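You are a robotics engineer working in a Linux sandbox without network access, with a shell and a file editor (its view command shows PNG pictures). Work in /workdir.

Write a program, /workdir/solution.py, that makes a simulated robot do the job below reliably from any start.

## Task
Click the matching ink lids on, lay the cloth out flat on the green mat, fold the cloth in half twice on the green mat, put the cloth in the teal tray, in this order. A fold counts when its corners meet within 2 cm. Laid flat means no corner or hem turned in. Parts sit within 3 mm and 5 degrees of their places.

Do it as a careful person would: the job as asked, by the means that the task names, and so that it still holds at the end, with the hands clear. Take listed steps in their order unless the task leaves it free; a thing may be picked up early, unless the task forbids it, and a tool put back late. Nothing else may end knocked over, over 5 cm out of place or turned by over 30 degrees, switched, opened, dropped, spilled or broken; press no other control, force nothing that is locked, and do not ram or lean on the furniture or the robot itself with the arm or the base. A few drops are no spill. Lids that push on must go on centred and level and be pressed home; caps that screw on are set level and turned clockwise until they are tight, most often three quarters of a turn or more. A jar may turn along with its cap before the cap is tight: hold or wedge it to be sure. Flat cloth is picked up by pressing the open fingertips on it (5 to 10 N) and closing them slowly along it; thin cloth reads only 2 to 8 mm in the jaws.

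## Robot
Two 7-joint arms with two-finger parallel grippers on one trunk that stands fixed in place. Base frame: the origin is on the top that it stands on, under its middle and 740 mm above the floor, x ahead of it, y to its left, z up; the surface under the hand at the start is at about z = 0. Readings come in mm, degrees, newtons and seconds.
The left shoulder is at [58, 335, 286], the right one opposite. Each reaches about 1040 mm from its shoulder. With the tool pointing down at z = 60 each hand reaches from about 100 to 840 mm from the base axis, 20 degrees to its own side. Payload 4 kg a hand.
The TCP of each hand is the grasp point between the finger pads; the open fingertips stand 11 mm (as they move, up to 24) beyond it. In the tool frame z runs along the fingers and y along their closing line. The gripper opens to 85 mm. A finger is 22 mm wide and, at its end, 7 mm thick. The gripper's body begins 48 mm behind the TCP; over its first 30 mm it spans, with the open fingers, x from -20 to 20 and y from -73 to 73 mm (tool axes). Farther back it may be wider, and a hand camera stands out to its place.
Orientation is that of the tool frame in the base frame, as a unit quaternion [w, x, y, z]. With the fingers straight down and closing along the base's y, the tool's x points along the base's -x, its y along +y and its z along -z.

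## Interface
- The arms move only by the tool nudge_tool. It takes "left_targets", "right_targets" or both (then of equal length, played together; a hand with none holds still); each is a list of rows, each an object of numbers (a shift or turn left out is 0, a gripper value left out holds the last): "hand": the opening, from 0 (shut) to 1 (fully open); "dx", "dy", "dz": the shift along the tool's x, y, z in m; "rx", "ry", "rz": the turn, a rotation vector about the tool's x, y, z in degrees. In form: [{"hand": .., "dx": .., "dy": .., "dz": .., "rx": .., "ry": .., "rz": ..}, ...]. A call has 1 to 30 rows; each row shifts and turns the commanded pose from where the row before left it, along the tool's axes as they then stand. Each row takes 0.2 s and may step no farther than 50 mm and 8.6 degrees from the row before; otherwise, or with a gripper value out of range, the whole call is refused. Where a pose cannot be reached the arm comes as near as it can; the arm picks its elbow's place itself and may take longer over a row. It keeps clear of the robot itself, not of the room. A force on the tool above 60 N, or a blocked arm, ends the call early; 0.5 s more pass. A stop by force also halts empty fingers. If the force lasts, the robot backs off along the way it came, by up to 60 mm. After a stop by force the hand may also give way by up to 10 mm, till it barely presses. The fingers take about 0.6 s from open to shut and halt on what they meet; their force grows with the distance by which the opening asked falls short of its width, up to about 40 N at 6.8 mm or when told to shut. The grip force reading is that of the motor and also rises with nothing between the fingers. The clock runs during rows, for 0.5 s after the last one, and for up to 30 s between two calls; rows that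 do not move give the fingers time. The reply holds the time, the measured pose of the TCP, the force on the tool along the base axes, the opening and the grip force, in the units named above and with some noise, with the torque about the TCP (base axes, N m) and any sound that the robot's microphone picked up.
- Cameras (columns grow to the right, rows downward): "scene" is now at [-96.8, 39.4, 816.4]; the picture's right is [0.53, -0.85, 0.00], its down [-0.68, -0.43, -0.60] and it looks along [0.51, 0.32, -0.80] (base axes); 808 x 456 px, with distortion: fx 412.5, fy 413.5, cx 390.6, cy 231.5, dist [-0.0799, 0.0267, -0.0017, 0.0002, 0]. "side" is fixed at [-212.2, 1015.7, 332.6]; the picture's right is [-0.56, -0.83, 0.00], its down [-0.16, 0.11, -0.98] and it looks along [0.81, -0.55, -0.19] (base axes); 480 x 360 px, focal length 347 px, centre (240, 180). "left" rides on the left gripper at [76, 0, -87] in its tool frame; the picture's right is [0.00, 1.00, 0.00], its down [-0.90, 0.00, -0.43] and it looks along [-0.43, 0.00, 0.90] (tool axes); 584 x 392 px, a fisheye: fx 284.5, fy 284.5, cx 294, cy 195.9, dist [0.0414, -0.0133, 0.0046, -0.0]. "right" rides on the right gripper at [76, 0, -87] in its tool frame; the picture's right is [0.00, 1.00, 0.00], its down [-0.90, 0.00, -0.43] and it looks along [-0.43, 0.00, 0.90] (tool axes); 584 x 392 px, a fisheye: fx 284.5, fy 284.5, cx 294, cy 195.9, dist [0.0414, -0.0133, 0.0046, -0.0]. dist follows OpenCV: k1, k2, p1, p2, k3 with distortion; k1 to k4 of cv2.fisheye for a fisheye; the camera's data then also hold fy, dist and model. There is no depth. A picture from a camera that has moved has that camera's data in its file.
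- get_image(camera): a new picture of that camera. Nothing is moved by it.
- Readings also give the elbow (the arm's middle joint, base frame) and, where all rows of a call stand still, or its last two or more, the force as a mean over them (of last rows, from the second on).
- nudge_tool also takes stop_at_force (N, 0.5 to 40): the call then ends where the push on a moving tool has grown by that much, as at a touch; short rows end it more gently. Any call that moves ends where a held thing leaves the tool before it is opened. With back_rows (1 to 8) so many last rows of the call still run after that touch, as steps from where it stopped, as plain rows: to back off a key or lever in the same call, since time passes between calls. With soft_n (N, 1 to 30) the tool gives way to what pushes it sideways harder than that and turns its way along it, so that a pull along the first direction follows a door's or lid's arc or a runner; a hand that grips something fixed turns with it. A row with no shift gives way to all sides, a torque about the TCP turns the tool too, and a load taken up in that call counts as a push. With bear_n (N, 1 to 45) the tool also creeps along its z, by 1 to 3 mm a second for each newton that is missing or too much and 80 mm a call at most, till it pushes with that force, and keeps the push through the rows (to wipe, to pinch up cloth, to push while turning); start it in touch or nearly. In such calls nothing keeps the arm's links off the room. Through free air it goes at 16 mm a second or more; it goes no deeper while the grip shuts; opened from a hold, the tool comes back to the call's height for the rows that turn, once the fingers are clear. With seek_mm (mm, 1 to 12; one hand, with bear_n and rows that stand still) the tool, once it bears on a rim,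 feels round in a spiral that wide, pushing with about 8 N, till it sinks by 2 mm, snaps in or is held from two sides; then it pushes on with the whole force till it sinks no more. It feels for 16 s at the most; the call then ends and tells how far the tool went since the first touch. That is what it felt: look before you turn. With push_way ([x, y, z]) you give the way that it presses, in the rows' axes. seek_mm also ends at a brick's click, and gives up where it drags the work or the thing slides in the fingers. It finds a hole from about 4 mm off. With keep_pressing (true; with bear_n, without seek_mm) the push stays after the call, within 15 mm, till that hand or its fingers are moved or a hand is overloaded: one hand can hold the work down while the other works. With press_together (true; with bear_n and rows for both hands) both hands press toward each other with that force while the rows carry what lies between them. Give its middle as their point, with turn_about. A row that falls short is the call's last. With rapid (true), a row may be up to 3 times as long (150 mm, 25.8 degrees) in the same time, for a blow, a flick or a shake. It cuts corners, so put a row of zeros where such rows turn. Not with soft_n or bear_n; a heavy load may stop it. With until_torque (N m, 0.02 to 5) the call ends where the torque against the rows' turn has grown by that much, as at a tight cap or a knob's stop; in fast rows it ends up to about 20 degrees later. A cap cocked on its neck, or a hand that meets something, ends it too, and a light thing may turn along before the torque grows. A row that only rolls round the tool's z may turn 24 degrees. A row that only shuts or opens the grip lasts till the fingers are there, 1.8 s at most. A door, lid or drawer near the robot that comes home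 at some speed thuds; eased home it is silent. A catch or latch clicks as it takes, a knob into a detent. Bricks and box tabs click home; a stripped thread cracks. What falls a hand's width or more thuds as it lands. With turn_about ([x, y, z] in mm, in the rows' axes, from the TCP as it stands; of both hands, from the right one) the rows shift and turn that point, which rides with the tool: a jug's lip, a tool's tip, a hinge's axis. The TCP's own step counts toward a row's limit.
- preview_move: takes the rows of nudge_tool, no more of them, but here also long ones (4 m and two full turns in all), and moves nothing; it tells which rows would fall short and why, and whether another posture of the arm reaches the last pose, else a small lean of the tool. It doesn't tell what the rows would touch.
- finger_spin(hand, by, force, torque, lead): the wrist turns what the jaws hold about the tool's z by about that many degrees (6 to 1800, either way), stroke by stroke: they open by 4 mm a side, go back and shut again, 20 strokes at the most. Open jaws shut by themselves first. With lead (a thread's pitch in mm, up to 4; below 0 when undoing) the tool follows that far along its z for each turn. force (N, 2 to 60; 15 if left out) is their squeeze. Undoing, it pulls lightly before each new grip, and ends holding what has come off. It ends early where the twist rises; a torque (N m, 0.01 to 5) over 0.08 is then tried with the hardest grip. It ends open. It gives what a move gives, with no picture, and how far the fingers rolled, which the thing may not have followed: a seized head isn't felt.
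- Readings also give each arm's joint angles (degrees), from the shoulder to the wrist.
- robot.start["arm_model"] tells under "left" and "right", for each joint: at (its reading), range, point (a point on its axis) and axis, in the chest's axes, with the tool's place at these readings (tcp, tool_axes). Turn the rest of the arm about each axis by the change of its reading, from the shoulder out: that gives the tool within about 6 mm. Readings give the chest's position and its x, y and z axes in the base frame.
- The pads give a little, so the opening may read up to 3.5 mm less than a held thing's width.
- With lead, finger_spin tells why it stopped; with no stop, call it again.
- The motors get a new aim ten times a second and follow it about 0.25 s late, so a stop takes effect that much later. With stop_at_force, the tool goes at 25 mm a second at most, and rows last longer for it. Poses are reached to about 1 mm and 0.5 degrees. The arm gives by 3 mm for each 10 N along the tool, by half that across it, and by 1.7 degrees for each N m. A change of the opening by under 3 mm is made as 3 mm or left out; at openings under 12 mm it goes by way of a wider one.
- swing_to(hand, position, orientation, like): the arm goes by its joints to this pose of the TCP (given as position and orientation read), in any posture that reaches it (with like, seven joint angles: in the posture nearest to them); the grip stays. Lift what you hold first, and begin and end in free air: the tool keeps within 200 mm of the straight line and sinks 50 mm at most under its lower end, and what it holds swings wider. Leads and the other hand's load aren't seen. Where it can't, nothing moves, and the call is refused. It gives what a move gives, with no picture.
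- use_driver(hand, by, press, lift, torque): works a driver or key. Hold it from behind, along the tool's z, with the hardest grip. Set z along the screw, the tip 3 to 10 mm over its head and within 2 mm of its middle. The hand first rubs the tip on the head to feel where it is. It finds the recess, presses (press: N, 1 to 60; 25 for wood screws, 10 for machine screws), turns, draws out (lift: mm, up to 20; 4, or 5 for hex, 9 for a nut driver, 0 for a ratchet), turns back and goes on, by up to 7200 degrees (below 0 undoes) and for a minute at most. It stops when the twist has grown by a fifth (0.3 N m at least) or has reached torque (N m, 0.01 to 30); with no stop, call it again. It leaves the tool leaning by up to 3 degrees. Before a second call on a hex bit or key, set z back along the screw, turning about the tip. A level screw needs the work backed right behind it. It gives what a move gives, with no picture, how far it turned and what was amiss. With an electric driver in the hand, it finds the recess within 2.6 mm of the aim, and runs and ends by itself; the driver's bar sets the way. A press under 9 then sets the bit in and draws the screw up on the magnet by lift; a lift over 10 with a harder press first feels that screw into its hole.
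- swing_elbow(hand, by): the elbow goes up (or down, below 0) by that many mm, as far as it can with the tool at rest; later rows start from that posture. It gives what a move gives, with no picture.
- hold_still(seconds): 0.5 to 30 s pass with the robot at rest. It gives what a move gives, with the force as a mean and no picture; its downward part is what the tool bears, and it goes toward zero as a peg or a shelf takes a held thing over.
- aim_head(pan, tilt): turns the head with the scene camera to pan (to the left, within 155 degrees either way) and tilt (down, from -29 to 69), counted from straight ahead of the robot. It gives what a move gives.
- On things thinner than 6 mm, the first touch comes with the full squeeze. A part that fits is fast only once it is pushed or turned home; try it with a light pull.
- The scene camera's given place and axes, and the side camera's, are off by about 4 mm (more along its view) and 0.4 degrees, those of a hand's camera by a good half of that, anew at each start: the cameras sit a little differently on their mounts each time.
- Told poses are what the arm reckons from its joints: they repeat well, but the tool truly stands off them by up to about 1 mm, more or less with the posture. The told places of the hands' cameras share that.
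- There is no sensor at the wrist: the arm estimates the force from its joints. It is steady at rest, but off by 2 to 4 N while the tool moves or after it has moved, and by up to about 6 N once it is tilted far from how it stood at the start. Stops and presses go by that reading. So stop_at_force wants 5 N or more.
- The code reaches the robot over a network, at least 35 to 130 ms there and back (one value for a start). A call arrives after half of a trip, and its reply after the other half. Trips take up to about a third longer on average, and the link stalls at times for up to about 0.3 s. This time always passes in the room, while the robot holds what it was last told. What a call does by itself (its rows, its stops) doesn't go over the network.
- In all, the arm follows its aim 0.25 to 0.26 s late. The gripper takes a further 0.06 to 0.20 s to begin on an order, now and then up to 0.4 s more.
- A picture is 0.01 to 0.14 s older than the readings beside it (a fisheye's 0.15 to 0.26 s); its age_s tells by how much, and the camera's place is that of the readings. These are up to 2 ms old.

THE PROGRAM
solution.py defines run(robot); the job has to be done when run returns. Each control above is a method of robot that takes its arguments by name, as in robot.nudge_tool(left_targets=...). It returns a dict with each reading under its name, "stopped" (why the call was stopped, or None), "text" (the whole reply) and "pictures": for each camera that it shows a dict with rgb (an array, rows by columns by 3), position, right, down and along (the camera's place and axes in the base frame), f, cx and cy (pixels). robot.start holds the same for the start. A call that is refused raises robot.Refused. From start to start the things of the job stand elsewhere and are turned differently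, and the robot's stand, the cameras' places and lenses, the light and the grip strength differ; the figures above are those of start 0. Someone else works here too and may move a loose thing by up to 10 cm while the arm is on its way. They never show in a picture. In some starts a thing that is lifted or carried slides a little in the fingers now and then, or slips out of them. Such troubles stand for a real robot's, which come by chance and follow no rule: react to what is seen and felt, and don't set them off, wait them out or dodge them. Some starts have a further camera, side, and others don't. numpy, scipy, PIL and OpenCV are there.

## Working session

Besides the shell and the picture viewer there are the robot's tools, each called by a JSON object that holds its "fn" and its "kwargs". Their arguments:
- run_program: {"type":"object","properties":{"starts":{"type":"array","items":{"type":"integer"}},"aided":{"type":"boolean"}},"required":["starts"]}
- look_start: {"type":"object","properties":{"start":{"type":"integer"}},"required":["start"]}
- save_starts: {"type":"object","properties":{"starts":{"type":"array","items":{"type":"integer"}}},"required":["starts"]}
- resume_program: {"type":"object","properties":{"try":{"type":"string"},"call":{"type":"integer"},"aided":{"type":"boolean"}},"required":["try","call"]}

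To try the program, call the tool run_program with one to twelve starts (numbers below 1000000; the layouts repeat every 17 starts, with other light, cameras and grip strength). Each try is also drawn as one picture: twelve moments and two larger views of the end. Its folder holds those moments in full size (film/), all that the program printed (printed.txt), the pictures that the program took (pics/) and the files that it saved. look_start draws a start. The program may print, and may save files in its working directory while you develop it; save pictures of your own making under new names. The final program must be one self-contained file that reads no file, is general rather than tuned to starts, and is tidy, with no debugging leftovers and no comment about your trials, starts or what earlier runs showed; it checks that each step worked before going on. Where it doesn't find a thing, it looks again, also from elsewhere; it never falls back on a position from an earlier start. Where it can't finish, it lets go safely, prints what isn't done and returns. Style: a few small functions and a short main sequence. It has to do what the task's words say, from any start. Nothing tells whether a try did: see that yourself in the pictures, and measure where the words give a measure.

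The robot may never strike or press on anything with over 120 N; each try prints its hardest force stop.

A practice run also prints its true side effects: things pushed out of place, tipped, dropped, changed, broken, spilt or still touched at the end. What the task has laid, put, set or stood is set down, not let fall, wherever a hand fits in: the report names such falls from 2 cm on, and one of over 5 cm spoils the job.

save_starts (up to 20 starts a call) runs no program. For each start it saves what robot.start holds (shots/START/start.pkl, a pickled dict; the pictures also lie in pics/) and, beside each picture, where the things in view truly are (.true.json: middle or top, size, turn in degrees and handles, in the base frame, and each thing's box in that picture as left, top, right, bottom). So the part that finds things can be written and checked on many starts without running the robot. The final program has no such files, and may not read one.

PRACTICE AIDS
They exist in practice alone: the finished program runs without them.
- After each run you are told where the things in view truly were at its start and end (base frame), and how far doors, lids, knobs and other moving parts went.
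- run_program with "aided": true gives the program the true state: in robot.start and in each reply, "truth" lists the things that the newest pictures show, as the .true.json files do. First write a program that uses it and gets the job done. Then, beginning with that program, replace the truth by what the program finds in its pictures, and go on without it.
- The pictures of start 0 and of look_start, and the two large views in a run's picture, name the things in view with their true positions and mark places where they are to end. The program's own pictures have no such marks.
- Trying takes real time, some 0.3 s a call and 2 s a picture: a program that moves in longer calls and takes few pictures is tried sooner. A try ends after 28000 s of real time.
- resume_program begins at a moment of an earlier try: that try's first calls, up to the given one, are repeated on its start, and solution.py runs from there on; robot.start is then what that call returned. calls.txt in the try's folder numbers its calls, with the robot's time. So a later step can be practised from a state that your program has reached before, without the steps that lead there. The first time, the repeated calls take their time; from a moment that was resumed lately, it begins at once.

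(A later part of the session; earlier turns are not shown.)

View /tmp/a.png

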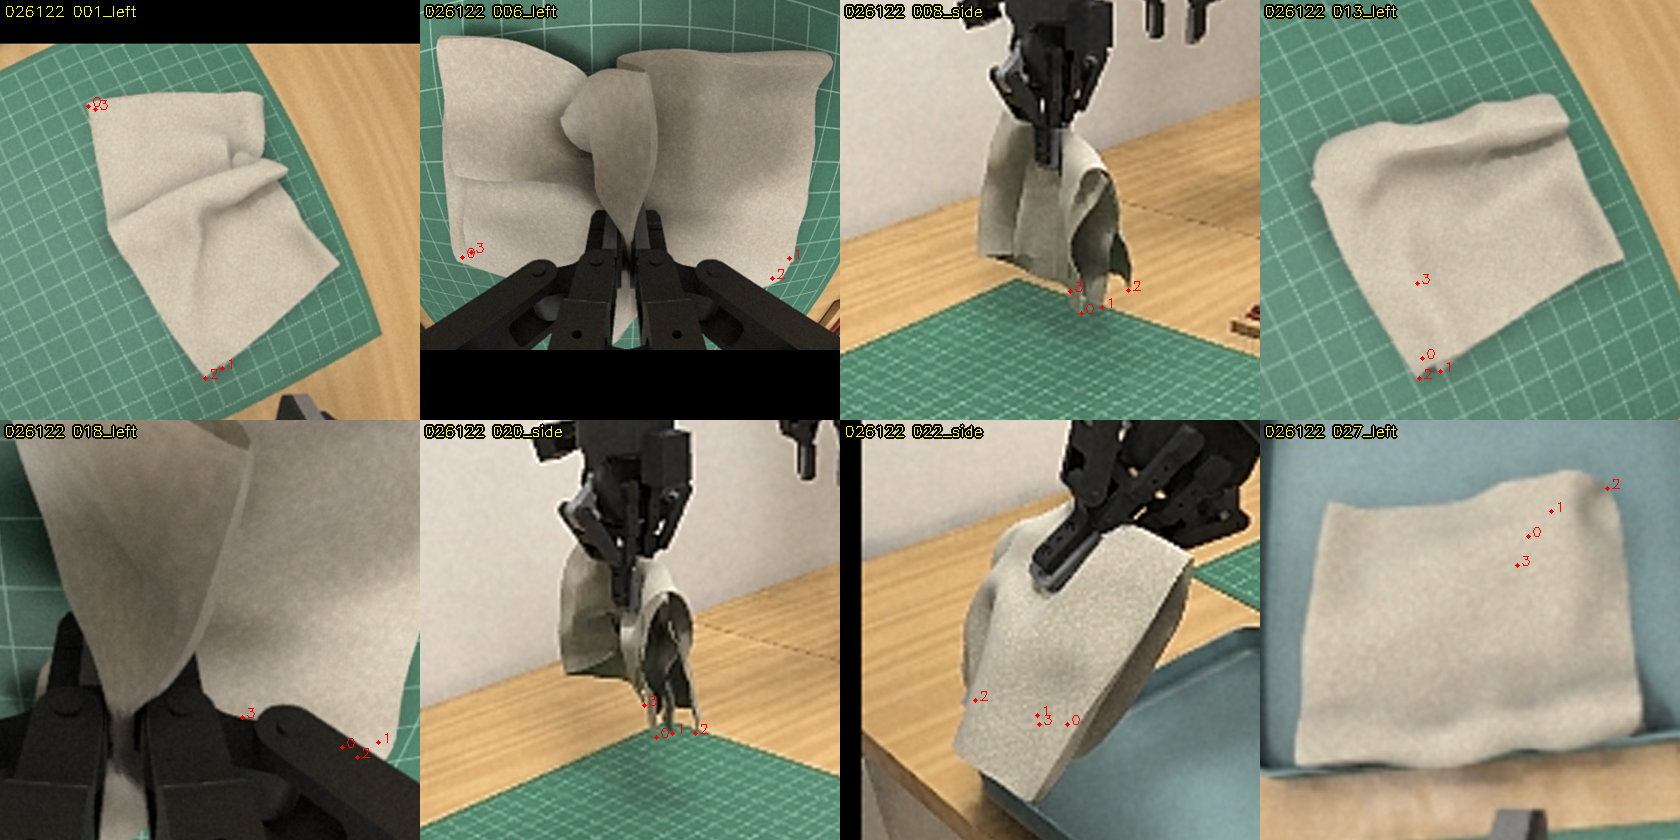

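```bash
cd /workdir; ls; ls dev; wc -l dev/*.py; cat dev/core.py
```

```text
dev
pics
runs
shots
solution.py
start0
colstat.py
core.py
crop.py
e1.py
e2.py
e3.py
e4.py
e5.py
e6.py
e7.py
geo.py
hand.py
lastlooks.sh
lib.py
lids.py
padgeo.py
sheet.py
tlid.py
tmask.py
top.py
trim.py
vision.py
   28 dev/colstat.py
  173 dev/core.py
   17 dev/crop.py
   19 dev/e1.py
   41 dev/e2.py
   34 dev/e3.py
   43 dev/e4.py
   13 dev/e5.py
   35 dev/e6.py
   37 dev/e7.py
   19 dev/geo.py
  119 dev/hand.py
  135 dev/lib.py
  232 dev/lids.py
   22 dev/padgeo.py
   19 dev/sheet.py
   30 dev/tlid.py
   12 dev/tmask.py
   33 dev/top.py
   11 dev/trim.py
   87 dev/vision.py
 1159 total
import pickle  #DBG
import time  #DBG
from itertools import combinations, product

import cv2
import numpy as np
from scipy import ndimage, optimize
from scipy.spatial.transform import Rotation

_log = open('log.txt', 'w')  #DBG
def log(*a): _log.write(' '.join(str(np.round(v, 1).tolist() if isinstance(v, (np.ndarray, float)) else v) for v in a) + '\n'); _log.flush()  #DBG

L, R = 'left', 'right'
SHOULDER = {L: np.array([58., 335., 286.]), R: np.array([58., -335., 286.])}
WRIST_BACK = 310            # from the TCP to the wrist, mm
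REACH = (256, 720)          # usable distance of the wrist from the shoulder, mm
FINGERTIP = 24              # how far the shut fingertips stand beyond the TCP, mm


class Trouble(Exception):
    """A step did not go as it should."""


# ---------------------------------------------------------------- geometry

def unit(v):
    return np.asarray(v, float) / np.linalg.norm(v)


def way(degrees):
    return np.array([np.cos(np.radians(degrees)), np.sin(np.radians(degrees))])


def heading(v):
    return np.degrees(np.arctan2(v[1], v[0]))


def wrap(angle, period=360):
    return (angle + period / 2) % period - period / 2


def gap(a, b):
    return np.linalg.norm(np.subtract(a, b), axis=-1)


def attitude(yaw, tilt, roll=0.0):
    """Fingers down with the camera on the side yaw; tilt leans the fingertips to that side."""
    return Rotation.from_euler('ZYX', [yaw, -tilt, 180 + roll], degrees=True)


def pose(xy, z, yaw, tilt=0.0, beyond=FINGERTIP):
    """The pose (x, y, z, yaw, tilt, roll) whose point so far beyond the TCP lies at xy, z."""
    tcp = np.array([*xy, z]) - attitude(yaw, tilt).apply([0, 0, beyond])
    return np.array([*tcp, yaw, tilt, 0.0])


def wrist(hand, p):
    """Where the wrist is in pose p, seen from the shoulder."""
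    return p[:3] - attitude(*p[3:]).apply([0, 0, WRIST_BACK]) - SHOULDER[hand]


def reaches(hand, p):
    w = wrist(hand, p)
    return REACH[0] <= np.linalg.norm(w) <= REACH[1] and abs(wrap(p[3] - heading(w))) < 135


def unwound(hand, p):
    """The same pose, its yaw counted so that the last joint stays within its range."""
    outward = heading(wrist(hand, p))
    return np.array([*p[:3], outward + wrap(p[3] - outward), *p[4:]])


def kept_in_reach(hand, p):
    """Pose p, shifted level towards or away from the shoulder if the arm can't get there."""
    w = wrist(hand, p)
    span = np.clip(np.linalg.norm(w), REACH[0] - 2, REACH[1] + 6)
    level = unit(w[:2]) * np.sqrt(max(span ** 2 - w[2] ** 2, 1))
    return p + np.r_[level - w[:2], 0, 0, 0, 0]


def row(a, b, opening):
    """The row of nudge_tool that leads from pose a to pose b."""
    back = attitude(*a[3:]).inv()
    values = [*back.apply((b - a)[:3]) / 1000, *(back * attitude(*b[3:])).as_rotvec(degrees=True)]
    step = dict(zip(('dx', 'dy', 'dz', 'rx', 'ry', 'rz'), map(float, values)))
    return step if opening is None else {**step, 'hand': float(opening) / 85}


# ---------------------------------------------------------------- the arms

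class Arms:
    """The robot, with the poses that its hands were last told to take."""

    def __init__(self, robot):
        self.robot = robot
        self.reading = robot.start
        self.aim = {hand: self.pose(hand) for hand in SHOULDER}
        self.heard = ''
        self.n = 0  #DBG
        self.truth = {t['name']: t for t in robot.start.get('truth', [])}  #DBG
        self.rng = np.random.default_rng(int(abs(robot.start['left_position'][0] * 1000 + robot.start['right_position'][2] * 10 + robot.start['left_position'][1] * 77)))  #DBG

    def pose(self, hand):
        w, x, y, z = self.reading[hand + '_orientation']
        yaw, pitch, roll = Rotation.from_quat([x, y, z, w]).as_euler('ZYX', degrees=True)
        return unwound(hand, np.array([*self.reading[hand + '_position'], yaw, -pitch, wrap(roll - 180)]))

    def tip(self, hand):
        p = self.pose(hand)
        return p[:3] + attitude(*p[3:]).apply([0, 0, FINGERTIP])

    def opening(self, hand):
        return self.reading[hand + '_grip_width']

    def look(self, camera):
        reply = self.robot.get_image(camera=camera)  #DBG
        self.n += 1  #DBG
        self.truth.update({t['name']: t for t in reply.get('truth', [])})  #DBG
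        c = self.truth.get('cloth', {})  #DBG
        log(f'[{self.n}] picture {camera}', c.get('own_corners'), c.get('lies_open'), c.get('top_z'))  #DBG
        pickle.dump((reply['pictures'][camera], self.truth, {k: v for k, v in self.reading.items() if k not in ('pictures', 'truth', 'arm_model')}), open(f'look{self.n:03d}_{camera}.pkl', 'wb'))  #DBG
        return reply['pictures'][camera]  #DBG
        return self.robot.get_image(camera=camera)['pictures'][camera]

    def nudge(self, rows, **options):
        self.reading = self.robot.nudge_tool(**{hand + '_targets': rows[hand] for hand in rows}, **options)
        self.heard += ''.join(line for line in self.reading['text'].splitlines() if line.startswith('heard'))
        self.n += 1  #DBG
        r = self.reading  #DBG
        log(f"[{self.n}] t={r['time_s']}", *[f"{h[0]} n={len(rows[h])} p={np.round(self.pose(h), 1).tolist()} F={r[h + '_force']} w={r[h + '_grip_width']} gf={r[h + '_finger_force']}" for h in rows], [l[:170] for l in r['text'].split('\n') if not l.startswith(('left_', 'right_', 'left joints', 'right joints', 'time_s', 'chest', 'head'))] or '')  #DBG

    def move(self, *stages, step=45.0, **options):
        """Pass through the stages, each {hand: pose or (pose, opening)}; true if the hands arrived."""
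        rows = {hand: [] for hand in stages[0]}
        for stage in stages:
            goals = {hand: goal if isinstance(goal, tuple) else (goal, None) for hand, goal in stage.items()}
            for poses in self._path({hand: unwound(hand, p) for hand, (p, _) in goals.items()}, step):
                for hand, p in poses.items():
                    rows[hand].append(row(self.aim[hand], p, goals[hand][1]))
                    self.aim[hand] = p
        for first in range(0, len(rows[hand]), 30):
            self.nudge({hand: rows[hand][first:first + 30] for hand in rows}, **options)
            if self.reading['stopped']:
                break
        astray = [hand for hand in rows if self.reading['stopped'] or self._astray(hand)]
        for hand in astray:
            log('   resync', hand, self.pose(hand) - self.aim[hand])  #DBG
            self.aim[hand] = self.pose(hand)
        return not astray

    def go(self, hand, *goals, **options):
        return self.move(*({hand: goal} for goal in goals), **options)

    def ease(self, hand):
        """Take the push off a hand that bears on something, leaving it where it is."""
        push = max(self.reading[hand + '_force'][2] - 3, 0)
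        self.aim[hand] = self.pose(hand) - [0, 0, 0.3 * push, 0, 0, 0]
        self.go(hand, self.pose(hand))
        self.aim[hand] = self.pose(hand)

    def _astray(self, hand):
        give = 3 + 0.5 * np.linalg.norm(self.reading[hand + '_force'])
        return np.abs(self.pose(hand) - self.aim[hand]).max() > give

    def _path(self, goals, step):
        """Evenly spaced poses from the present aims to the goals, none too far from the one before."""
        for count in range(1, 400):
            path = [{hand: kept_in_reach(hand, self.aim[hand] + (goal - self.aim[hand]) * t)
                     for hand, goal in goals.items()} for t in np.linspace(0, 1, count + 1)[1:]]
            moves = np.diff([[self.aim[hand] for hand in goals]] + [list(p.values()) for p in path], axis=0)
            if np.linalg.norm(moves[..., :3], axis=-1).max() <= step and np.linalg.norm(moves[..., 3:], axis=-1).max() <= 8:
                return path
        raise Trouble('no way to that pose')
```

```bash
cd /workdir; cat dev/vision.py; cat dev/hand.py
```

```text
# ---------------------------------------------------------------- seeing

HUES = {'red': (-28, 28, 0.28), 'green': (-143, -100, 0.12), 'blue': (115, 185, 0.12),
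        'mat': (-178, -143, 0.2), 'wood': (-100, -32, 0.17)}   # from, to, least saturation


def project(picture, points):
    """The pixels at which a picture shows these points; NaN for those behind the camera."""
    rays = np.asarray(points, float) - picture['position']
    x, y, z = (rays @ np.asarray(picture[axis]) for axis in ('right', 'down', 'along'))
    k = list(picture.get('dist', [0] * 5))
    z = np.where(z > 1, z, np.nan)
    if picture.get('model') == 'fisheye':
        r = np.hypot(x, y) + 1e-9
        t = np.arctan2(r, z)
        scale = t * np.polyval([*k[3::-1], 1], t * t) / r
        u, v = x * scale, y * scale
    else:
        x, y = x / z, y / z
        r2 = np.where(x * x + y * y < 3, x * x + y * y, np.nan)
        scale = np.polyval([k[4], k[1], k[0], 1], r2)
        u = x * scale + 2 * k[2] * x * y + k[3] * (r2 + 2 * x * x)
        v = y * scale + 2 * k[3] * x * y + k[2] * (r2 + 2 * y * y)
    return picture['cx'] + picture['f'] * u, picture['cy'] + picture.get('fy', picture['f']) * v


class View:
    """A picture redrawn as a map of the level plane at height z, round a centre."""

    def __init__(self, picture, centre, half, z, grain=1.0):
        self.eye, self.z, self.grain = np.asarray(picture['position'], float), z, grain
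        self.origin = np.asarray(centre[:2], float) - half
        ticks = np.arange(0, 2 * half, grain)
        self.xy = self.origin + np.dstack(np.meshgrid(ticks, ticks))
        u, v = project(picture, np.dstack([self.xy, np.full(self.xy.shape[:2], z)]))
        u, v = (np.nan_to_num(c, nan=-9).astype(np.float32) for c in (u, v))
        rgb = cv2.GaussianBlur(picture['rgb'].astype(np.float32), (0, 0), 0.6)
        self.rgb = cv2.remap(rgb, u, v, cv2.INTER_LINEAR)
        self.seen = (u > 1) & (v > 1) & (u < rgb.shape[1] - 2) & (v < rgb.shape[0] - 2)
        if picture.get('model') == 'fisheye':
            du, dv = (u - picture['cx']) / picture['f'], (v - picture['cy']) / picture['f']
            self.seen &= (np.hypot(du, dv) < 1.03) & ((dv < 0.11) | ((abs(du) < 0.28) & (dv < 0.5)))
        r, self.light, b = np.moveaxis(np.log(self.rgb + 4), 2, 0)
        self.redness, self.blueness = r - self.light, b - self.light

    def coloured(self, name):
        low, high, least = HUES[name]
        hue = np.degrees(np.arctan2(self.blueness, self.redness))
        return (self.seen & ((hue - low) % 360 < high - low) & (self.rgb.max(2) > 25)
                & (np.hypot(self.redness, self.blueness) > least))

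    def disc(self, diameter):
        return cv2.getStructuringElement(cv2.MORPH_ELLIPSE, (int(diameter / self.grain) | 1,) * 2)

    def tidied(self, mask, bridge, least):
        """The mask without gaps under bridge mm and without parts thinner than least mm."""
        mask = cv2.morphologyEx(mask.astype(np.uint8), cv2.MORPH_CLOSE, self.disc(bridge))
        return cv2.morphologyEx(mask, cv2.MORPH_OPEN, self.disc(least)) > 0

    def blobs(self, mask, smallest, largest):
        """The connected parts of a mask whose area in square mm is in the range, large ones first."""
        labels, count = ndimage.label(mask)
        areas = np.bincount(labels.ravel(), minlength=count + 1) * self.grain ** 2
        return [labels == i for i in np.argsort(-areas) if i and smallest <= areas[i] <= largest]

    def at(self, mask, xy):
        """The values of a map at these places."""
        col, line = np.moveaxis((np.asarray(xy) - self.origin) / self.grain, -1, 0)
        return ndimage.map_coordinates(mask.astype(np.float32), [np.atleast_1d(line), np.atleast_1d(col)], order=1)

    def drawn(self, xy, z):
        """Where the map shows a point that is at height z."""
        return self.eye[:2] + (xy - self.eye[:2]) * (self.eye[2] - self.z) / (self.eye[2] - z)

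    def inside(self, points):
        """How far each place of the map lies within the hull of the points, in mm."""
        hull = cv2.convexHull(np.float32(points))[:, 0]
        sides = np.roll(hull, -1, 0) - hull
        inward = sides[:, ::-1] * [-1, 1] / (np.linalg.norm(sides, axis=1, keepdims=True) + 1e-9)
        return (self.xy @ inward.T - (hull * inward).sum(1)).min(2)


def rectangle(centre, yaw, length, width):
    return np.array([centre + a * length / 2 * way(yaw) + b * width / 2 * way(yaw + 90)
                     for a, b in ((1, 1), (-1, 1), (-1, -1), (1, -1))])


# ---------------------------------------------------------------- handling cloth

def over(hand, xy, z, yaw, tilt=None):
    """The pose with the shut fingertips' lowest edge at xy, z, leaning no more than the reach asks."""
    for lean in [tilt] if tilt is not None else sorted(range(-30, 80), key=abs):
        p = pose(xy, z + 11 * abs(np.sin(np.radians(lean))), yaw, lean)
        if reaches(hand, p):
            break
    return p


def sink(opening):
    """How much higher the fingertips stand when open than when shut."""
    return 13 * (opening / 85) ** 2.4


def pinch(arms, spots, opening=50, floor=2.0, press=2.0):
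    """Press the open fingertips on the cloth and close them along it; spots is {hand: (xy, yaw)}."""
    tilts = {hand: over(hand, xy, floor - 8, yaw)[4] for hand, (xy, yaw) in spots.items()}
    at = lambda z, w: {hand: (over(hand, xy, z, yaw, tilts[hand]), w) for hand, (xy, yaw) in spots.items()}
    arms.move(at(floor + 50, opening))
    arms.move(at(floor + 12, opening), at(floor - press - sink(opening), opening), step=25)
    arms.move(*(at(floor - press - sink(w), w) for w in [*np.arange(opening - 5, 13, -5), 0, 0]))
    return [arms.opening(hand) for hand in spots]


def overview(arms, c, z=250):
    yaw = heading(c - SHOULDER[L][:2])
    arms.go(L, (np.array([*(c - 95 * way(yaw)), z, yaw, 20, 0]), 85))
    return arms.look(L)


def corners(arms):
    return np.array(arms.truth['cloth']['own_corners'])[:, :2]


def drag(arms, hand, start, end, yaw=None, force=5, floor=3.0, opening=0):
    yaw = heading(start - SHOULDER[hand][:2]) if yaw is None else yaw
    tilt = max(over(hand, xy, floor - 6, yaw)[4] for xy in (start, end))
    at = lambda xy, z: (over(hand, xy, z - sink(opening), yaw, tilt), opening)
    arms.go(hand, at(start, 50))
    arms.go(hand, at(start, 10), at(start, floor - 0.3 * force), step=15)
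    arms.go(hand, at(end, floor - 0.3 * force), step=8)
    arms.go(hand, at(end, 50))


def leaning(hand, xy, z, yaw, opening=0, lean=None):
    """The pose with the lowest fingertip edge at z, leaning away from the shoulder as the reach asks."""
    outward = way(heading(np.subtract(xy, SHOULDER[hand][:2])) - 90)
    for angle in [lean] if lean is not None else range(0, 80):
        turn = Rotation.from_rotvec([*outward * angle, 0], degrees=True) * attitude(yaw, 0)
        low = np.abs(turn.as_matrix()[2, :2]) @ (11, opening / 2 + 4)
        y, pitch, roll = turn.as_euler('ZYX', degrees=True)
        p = np.array([*(np.array([*xy, z + low]) - turn.apply([0, 0, FINGERTIP - sink(opening)])), y, -pitch, wrap(roll - 180)])
        if np.linalg.norm(wrist(hand, p)) <= REACH[1]:
            break
    return p


def turn_over(arms, corner, out0, target, out1, bite=38, short=50, sweep=40, height=None, floor=2.0, top=8, looks=False):
    """out0, out1: headings in which the corner points at first and at last."""
    start = corner - (bite - 25) * way(out0)
    end = target - short * way(out1)
    turn = wrap(out1 + 180 - out0)
    radial = heading((start + end) / 2 - SHOULDER[L][:2])
    yaw = min((out0 + 90, out0 - 90), key=lambda y: abs(wrap(y + turn / 2 - radial)))
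    arms.go(L, over(L, start, 90, yaw))
    log('GRIP', pinch(arms, {L: (start, yaw)}, floor=floor))
    if looks: arms.look(L)
    height = height or 0.36 * gap(start, end)
    arc = [leaning(L, start + (end - start) * (1 - np.cos(t)) / 2, top + height * np.sin(t), yaw + turn * t / np.pi) for t in np.linspace(0, np.pi, 17)]
    arms.go(L, *arc)
    if looks: arms.look(L)
    at = lambda d, z, w: (leaning(L, end + d * way(out1), z, yaw + turn, w), w)
    arms.go(L, at(10, top, 20))
    if looks: arms.look(L)
    arms.go(L, at(15 + sweep, top, 30), step=10)
    if looks: arms.look(L)
    arms.go(L, at(15 + sweep, 60, 30))


def fold_hem(arms, P, yaw, n, length, short=60, sweep=38, top=8, brush=10, height=None):
    """The hands hold a hem at P; fold it over along n to the point so far away."""
    span = length - short
    height = height or 0.4 * span
    at = lambda d, z, w=0: {h: (over(h, P[h] + d * n, z - sink(w), yaw) if abs(wrap(yaw - heading(P[h] - SHOULDER[h][:2]))) < 50 else leaning(h, P[h] + d * n, z, yaw, w), w) for h in P}
    arms.move(*(at(span * (1 - np.cos(t)) / 2, top + height * np.sin(t)) for t in np.linspace(0, np.pi, 17)[1:]))
    arms.move(at(span + 10, brush, 20))
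    arms.move(at(span + 15 + sweep, brush, 30), step=10)
    arms.move(at(span + 15 + sweep, 70, 30))


def carry(hand, xy, z, yaw, opening=0):
    if abs(wrap(yaw - heading(xy - SHOULDER[hand][:2]))) < 50:
        return over(hand, xy, z - sink(opening), yaw), opening
    return leaning(hand, xy, z, yaw, opening), opening


def hang_and_lay(arms, P, yaw, n, drop, end, top=8, side=False):
    """The hands hold the cloth at P; lift it clear and lay it along n, ending so far on."""
    at = lambda d, z, w=0: {h: carry(h, P[h] + d * n, z, yaw, w) for h in P}
    begin = end - drop - 25
    arms.move(at(0, 60), at(begin, drop + 30), step=30)
    if side: arms.look('side')
    arms.move(at(begin + 10, drop), at(end - 40, 30), at(end, top), step=20)
    arms.move(at(end, top, 40))
    arms.move(at(end + 10, 70, 40))


def edge_pinch(arms, spots, opening=50, floor=2.0, press=2.0):
    """spots is {hand: (xy of the inner finger's face, heading towards the hem, yaw)}; that finger stands still."""
    tilts = {h: over(h, xy + opening / 2 * way(out), floor - 8, yaw)[4] for h, (xy, out, yaw) in spots.items()}
    at = lambda z, w: {h: (over(h, xy + w / 2 * way(out), z, yaw, tilts[h]), w) for h, (xy, out, yaw) in spots.items()}
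    arms.move(at(floor + 50, opening))
    arms.move(at(floor + 12, opening), at(floor - press - sink(opening), opening), step=25)
    arms.move(*(at(floor - press - sink(w), w) for w in [*np.arange(opening - 5, 13, -5), 0, 0]))
    return [arms.opening(hand) for hand in spots]
```

```bash
cd /workdir; cat dev/lids.py; cat dev/e7.py
```

```text
# ---------------------------------------------------------------- the ink lids

COLOURS = ('red', 'green', 'blue')
LID = ((39, 0), (39, 16))                    # outlines as squares: side and height, mm
PAD = ((39, 10), (39, 17), (29, 25.5))
LID_ON_PAD = ((39, 10), (39, 33))
PAD_PITCH = 65
PAD_RISE = 17                                # a seated lid is this much higher than a lying one


class Ink:
    """The places of the pads and of the loose lids, by colour."""

    def __init__(self, pads, lids):
        self.pads, self.lids = pads, lids
        first, last = max(combinations(pads.values(), 2), key=lambda ends: gap(*ends))
        self.middle, self.yaw = (first + last) / 2, heading(last - first)

    def from_block(self, points):
        """How far points lie outside the block, in mm; below 0 on it."""
        over = np.abs((points - self.middle) @ np.array([way(self.yaw), way(self.yaw + 90)]).T) - (95, 28)
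        return over.max(-1)

    def room(self, points, colour):
        """How near the points come to the block or to a lid of another colour."""
        others = [gap(points, xy).min() - 24 for c, xy in self.lids.items() if c != colour]
        return min([self.from_block(points).min(), *others])


def colour_spots(view, colour):
    """The middle of each patch of an ink colour, and how clearly it shows the dark rim of a pad."""
    lines = cv2.morphologyEx(np.log(view.rgb.max(2) + 4), cv2.MORPH_BLACKHAT, view.disc(11))
    patches = view.blobs(view.tidied(view.tidied(view.coloured(colour), 1, 3), 7, 13), 450, 4200)
    inner = lambda middle: gap(view.xy, middle) < 17
    middles = [view.xy[patch].mean(0) for patch in patches]
    return [(middle, np.percentile(lines[inner(middle)], 92)) for middle in middles]


def row_misfit(spots):
    """How far three spots are from being the row of pads, in mm."""
    first, middle, last = min(((a, b, c) for i in range(3) for a, b, c in [np.roll(spots, i, 0)]),
                              key=lambda r: gap((r[0] + r[2]) / 2, r[1]))
    return gap((first + last) / 2, middle) + abs(gap(first, last) - 2 * PAD_PITCH) / 2


def ink_things(picture):
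    """The pads and lids that a picture shows, or None if it doesn't show the row of pads."""
    view = View(picture, (450, 350), 400, 17, 1.5)
    spots = [colour_spots(view, colour) for colour in COLOURS]
    cost = lambda three: row_misfit([s[0] for s in three]) - 10 * min(sum(s[1] for s in three), 1)
    pads = min(product(*spots), key=cost, default=None)
    if pads is None or row_misfit([s[0] for s in pads]) > 14:
        return None
    lids = {colour: min((s for s in found if s is not pad), key=lambda s: gap(s[0], pad[0]))[0]
            for colour, found, pad in zip(COLOURS, spots, pads) if len(found) > 1}
    return Ink({colour: pad[0] for colour, pad in zip(COLOURS, pads)}, lids)


def fit_square(picture, colour, near, shape):
    """Place and yaw of the thing of this colour and shape that a close picture shows near a place."""
    view = View(picture, near, 60, shape[-1][1], 1.0)
    patches = view.blobs(view.tidied(view.coloured(colour), 7, 9), 500, 4200)
    if not patches:
        return None
    patch = view.inside(view.xy[min(patches, key=lambda p: gap(view.xy[p].mean(0), near))]) > -0.5
    other = np.any([view.coloured(name) for name in HUES if name != colour], 0)
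    votes = patch * 1.0 - (other & ~patch) - 0.15 * ~patch

    def cover(p):
        corners = [view.drawn(rectangle(p[:2], p[2], side, side), z) for side, z in shape]
        return np.clip(view.inside(np.vstack(corners)) / 1.5 + 0.5, 0, 1)

    loss = lambda p: -(cover(p) * votes).sum()
    start = min((np.r_[view.xy[patch].mean(0), yaw] for yaw in range(0, 90, 10)), key=loss)
    best = optimize.minimize(loss, start, method='Nelder-Mead', options={
        'initial_simplex': start + np.vstack([np.zeros(3), np.diag([3, 3, 6])]), 'xatol': 0.1, 'fatol': 0.2}).x
    covered = cover(best) > 0.5
    fit_square.q = ((covered & patch).sum() / covered.sum(), (covered & patch).sum() / patch.sum(), view.seen[covered].mean())  #DBG
    log('   fit', colour, best, np.round(fit_square.q, 2).tolist())  #DBG
    whole = view.seen[covered].mean() > 0.97 and (covered & patch).sum() > 0.5 * covered.sum()
    return (best[:2], best[2]) if whole else None


def find_ink(arms, colour=None):
    """Look for the pads, and for the lid of a colour, from one place after another."""
    found = None
    for xy, z, yaw in (((450, 420), 260, 20), ((470, 300), 280, -10), ((400, 480), 230, 50)):
        arms.go(L, raised(arms.aim[L], 130), pose(xy, z, yaw))
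        for camera in ('scene', L):
            ink = ink_things(arms.look(camera))
            log('   ink', ink and (np.round(list(ink.pads.values())).tolist(), {c: np.round(v).tolist() for c, v in ink.lids.items()}))  #DBG
            if ink and colour in (None, *ink.lids):
                return ink
            found = ink or found
    if not found:
        raise Trouble('the ink pads cannot be found')
    return found


def raised(p, z):
    return np.array([*p[:2], max(p[2], z), *p[3:]])


def lid_pose(xy, rise, yaw, tilt):
    """The pose of a hand that holds a lid whose foot is at the height rise."""
    return pose(xy, rise + 10 + 11 * abs(np.sin(np.radians(tilt))), yaw, tilt, beyond=15)


def lid_grasp(ink, colour, xy, yaws):
    """The yaw at the lid, the yaw at its pad and the tilt for both: in reach, with room for the fingers."""
    options = []
    for yaw, pad_yaw in product(yaws, (ink.yaw, ink.yaw + 180)):
        fingers = np.vstack([rectangle(xy + side * way(yaw + 90), yaw, 22, 9) for side in (-31, 31)])
        tilt = next((t for t in range(0, -36, -1) if reaches(L, lid_pose(xy, 0, yaw, t))
                     and reaches(L, lid_pose(ink.pads[colour], PAD_RISE, pad_yaw, t))), None)
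        if tilt is not None:
            tight = max(0, 5 - ink.room(fingers, colour))
            options.append((3 * tight - tilt + 0.05 * (abs(wrap(yaw - 20)) + abs(wrap(pad_yaw - 20))), yaw, pad_yaw, tilt))
    if not options:
        raise Trouble(f'the {colour} lid lies out of reach')
    return min(options)[1:]


def close_look(arms, colour, shape, xy, yaw, tilt):
    """Hover short of a place and fit the square thing there, from a second spot if need be."""
    for back, aside in ((42, 0), (30, 20), (55, -20)):
        if not arms.go(L, lid_pose(xy - back * way(yaw) + aside * way(yaw + 90), 45, yaw, tilt)):
            raise Trouble(f'the hand was stopped near the {colour} lid or pad')
        found = fit_square(arms.look(L), colour, xy, shape)
        if found:
            return found
    raise Trouble(f'the {colour} lid or pad is no longer where it was')


def pick_lid(arms, ink, colour):
    """Take the lid by two sides; returns the yaw and tilt with which it goes on its pad."""
    xy = ink.lids.get(colour, ink.pads[colour])
    rise = 20 if ink.from_block(xy) < -5 else 0
    shape = [(side, z + rise) for side, z in LID]
    yaw, _, tilt = lid_grasp(ink, colour, xy, [heading(xy - SHOULDER[L][:2])])
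    arms.go(L, (lid_pose(xy, 90, yaw, tilt), 52))
    for _ in range(4):
        seen, turn = close_look(arms, colour, shape, xy, yaw, tilt)
        better, pad_yaw, tilt = lid_grasp(ink, colour, seen, turn + 90 * np.arange(4))
        steady = gap(seen, xy) < 8 and abs(wrap(better - yaw)) < 8
        xy, yaw = seen, better
        if steady:
            break
    arms.go(L, lid_pose(xy, rise + 24, yaw, tilt))
    if not arms.go(L, lid_pose(xy, rise, yaw, tilt), step=5, stop_at_force=9):
        arms.go(L, arms.aim[L] + [0, 0, 2, 0, 0, 0])
    arms.go(L, (arms.aim[L], 0))
    if not holds_lid(arms):
        raise Trouble(f'the {colour} lid was missed')
    return pad_yaw, tilt


def holds_lid(arms):
    return 35 < arms.opening(L) < 43


def carry_lid(arms, xy, yaw, tilt):
    """Carry the lid low, just clear of the other things."""
    above = lid_pose(xy, 45, yaw, tilt)
    arms.go(L, raised(arms.aim[L], above[2]), above, step=30)
    if not holds_lid(arms):
        raise Trouble('a lid slipped from the fingers')


def press_lid(arms, xy, yaw, tilt):
    """Lower the lid onto its pad, feel for the fit and press; true if it clicked home."""
    arms.go(L, lid_pose(xy, 38, yaw, tilt), lid_pose(xy, PAD_RISE + 13, yaw, tilt), step=15)
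    arms.heard = ''
    arms.go(L, lid_pose(xy, PAD_RISE - 3, yaw, tilt), step=2, stop_at_force=6)
    downward = attitude(yaw, tilt).inv().apply([0, 0, -1]).tolist()
    entered = lambda: arms.pose(L)[2] < lid_pose(xy, PAD_RISE + 5, yaw, tilt)[2]
    plain, seek = {}, {'seek_mm': 6}
    for manner in (plain, seek, plain) if entered() or 'snap' in arms.heard else (seek, plain):
        arms.nudge({L: [{}] * 8}, bear_n=20, push_way=downward, **manner)
        arms.ease(L)
        if 'snap' in arms.heard:
            return True
    return False


def set_lid_aside(arms, ink, colour, yaw, tilt):
    """Put the lid down on a free spot beside the block, where it settles level."""
    spots = [ink.middle + a * way(ink.yaw) + b * way(ink.yaw + 90) for a in (0, -50, 50) for b in (-75, 75)]
    spot = max(spots, key=lambda xy: (reaches(L, lid_pose(xy, 0, yaw, tilt)), wrap(heading(xy - ink.middle) - 45) > 0,
                                      ink.room(xy[None], colour)))
    carry_lid(arms, spot, yaw, tilt)
    arms.go(L, lid_pose(spot, 0, yaw, tilt), step=5, stop_at_force=6)


def put_lid_on(arms, colour):
    ink = find_ink(arms, colour)
    yaw, tilt = pick_lid(arms, ink, colour)
    pad = ink.pads[colour]
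    try:
        for _ in range(2):
            carry_lid(arms, pad - 42 * way(yaw), yaw, tilt)
            pad, turn = close_look(arms, colour, PAD, pad, yaw, tilt)
            yaw += wrap(turn - yaw, 90)
            if holds_lid(arms) and press_lid(arms, pad, yaw, tilt):
                return
        raise Trouble(f'the {colour} lid did not click')
    except Trouble:
        if holds_lid(arms):
            set_lid_aside(arms, ink, colour, yaw, tilt)
        raise


def let_go_of_lid(arms):
    arms.go(L, (arms.aim[L], 54))
    arms.go(L, raised(arms.aim[L], 100))


def put_lids_on(arms):
    for colour in COLOURS:
        for tries_left in range(5, -1, -1):
            try:
                put_lid_on(arms, colour)
                break
            except Trouble as trouble:
                log('TROUBLE', trouble)  #DBG
                if not tries_left:
                    raise
            finally:
                let_go_of_lid(arms)
    return find_ink(arms)

M = np.array([641., 535.]); T = np.array([822., 819.])
A = lambda a, bb: M + a * way(45) + bb * way(135)

def run(robot):
    b = Arms(robot)
    b.look(L)
    hem0, hem1 = np.array([524., 437.]), np.array([719., 633.])
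    e = unit(hem1 - hem0); n = np.array([-e[1], e[0]])
    mid = (hem0 + hem1) / 2
    yaw = heading(e) - 90
    P = {L: mid - 75 * n}
    b.go(L, over(L, P[L], 100, yaw))
    log('GRIP', pinch(b, {L: (P[L], yaw)}, W2, floor=HOVER, press=0))
    b.look(L)
    at = lambda d, z, w=0: carry(L, P[L] + d * e, z, yaw, w)
    b.go(L, at(0, 60), at(-100, 160), step=30)
    b.look('side')
    b.go(L, at(-110, 135), at(-50, 105), at(20, 45), at(40, 12), step=20)
    b.go(L, at(40, 12, 40))
    b.go(L, at(45, 70, 40))
    overview(b, M)
    k = corners(b)
    crease = P[L] + (40 + 12) * e
    Q = crease - BITE * e
    b.go(L, over(L, Q, 100, yaw))
    log('GRIP', edge_pinch(b, {L: (Q, heading(e), yaw)}, BITE + 20))
    b.look(L)
    b.go(L, carry(L, Q, 60, yaw), carry(L, Q - 30 * e, 180, yaw), step=30)
    b.look('side')
    u = way(45)
    b.go(L, carry(L, T - 100 * u, 190, 45), carry(L, T + 85 * u, 170, 135), step=30)
    b.look('side')
    b.go(L, carry(L, T + 85 * u, 135, 135), carry(L, T + 25 * u, 110, 135), carry(L, T - 45 * u, 50, 135), carry(L, T - 62 * u, 16, 135), step=20)
    b.go(L, carry(L, T - 62 * u, 16, 135, 30))
    b.go(L, carry(L, T - 62 * u, 100, 135, 30))
    b.go(L, pose((760, 660), 260, 40, 35)); b.look(L)
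```

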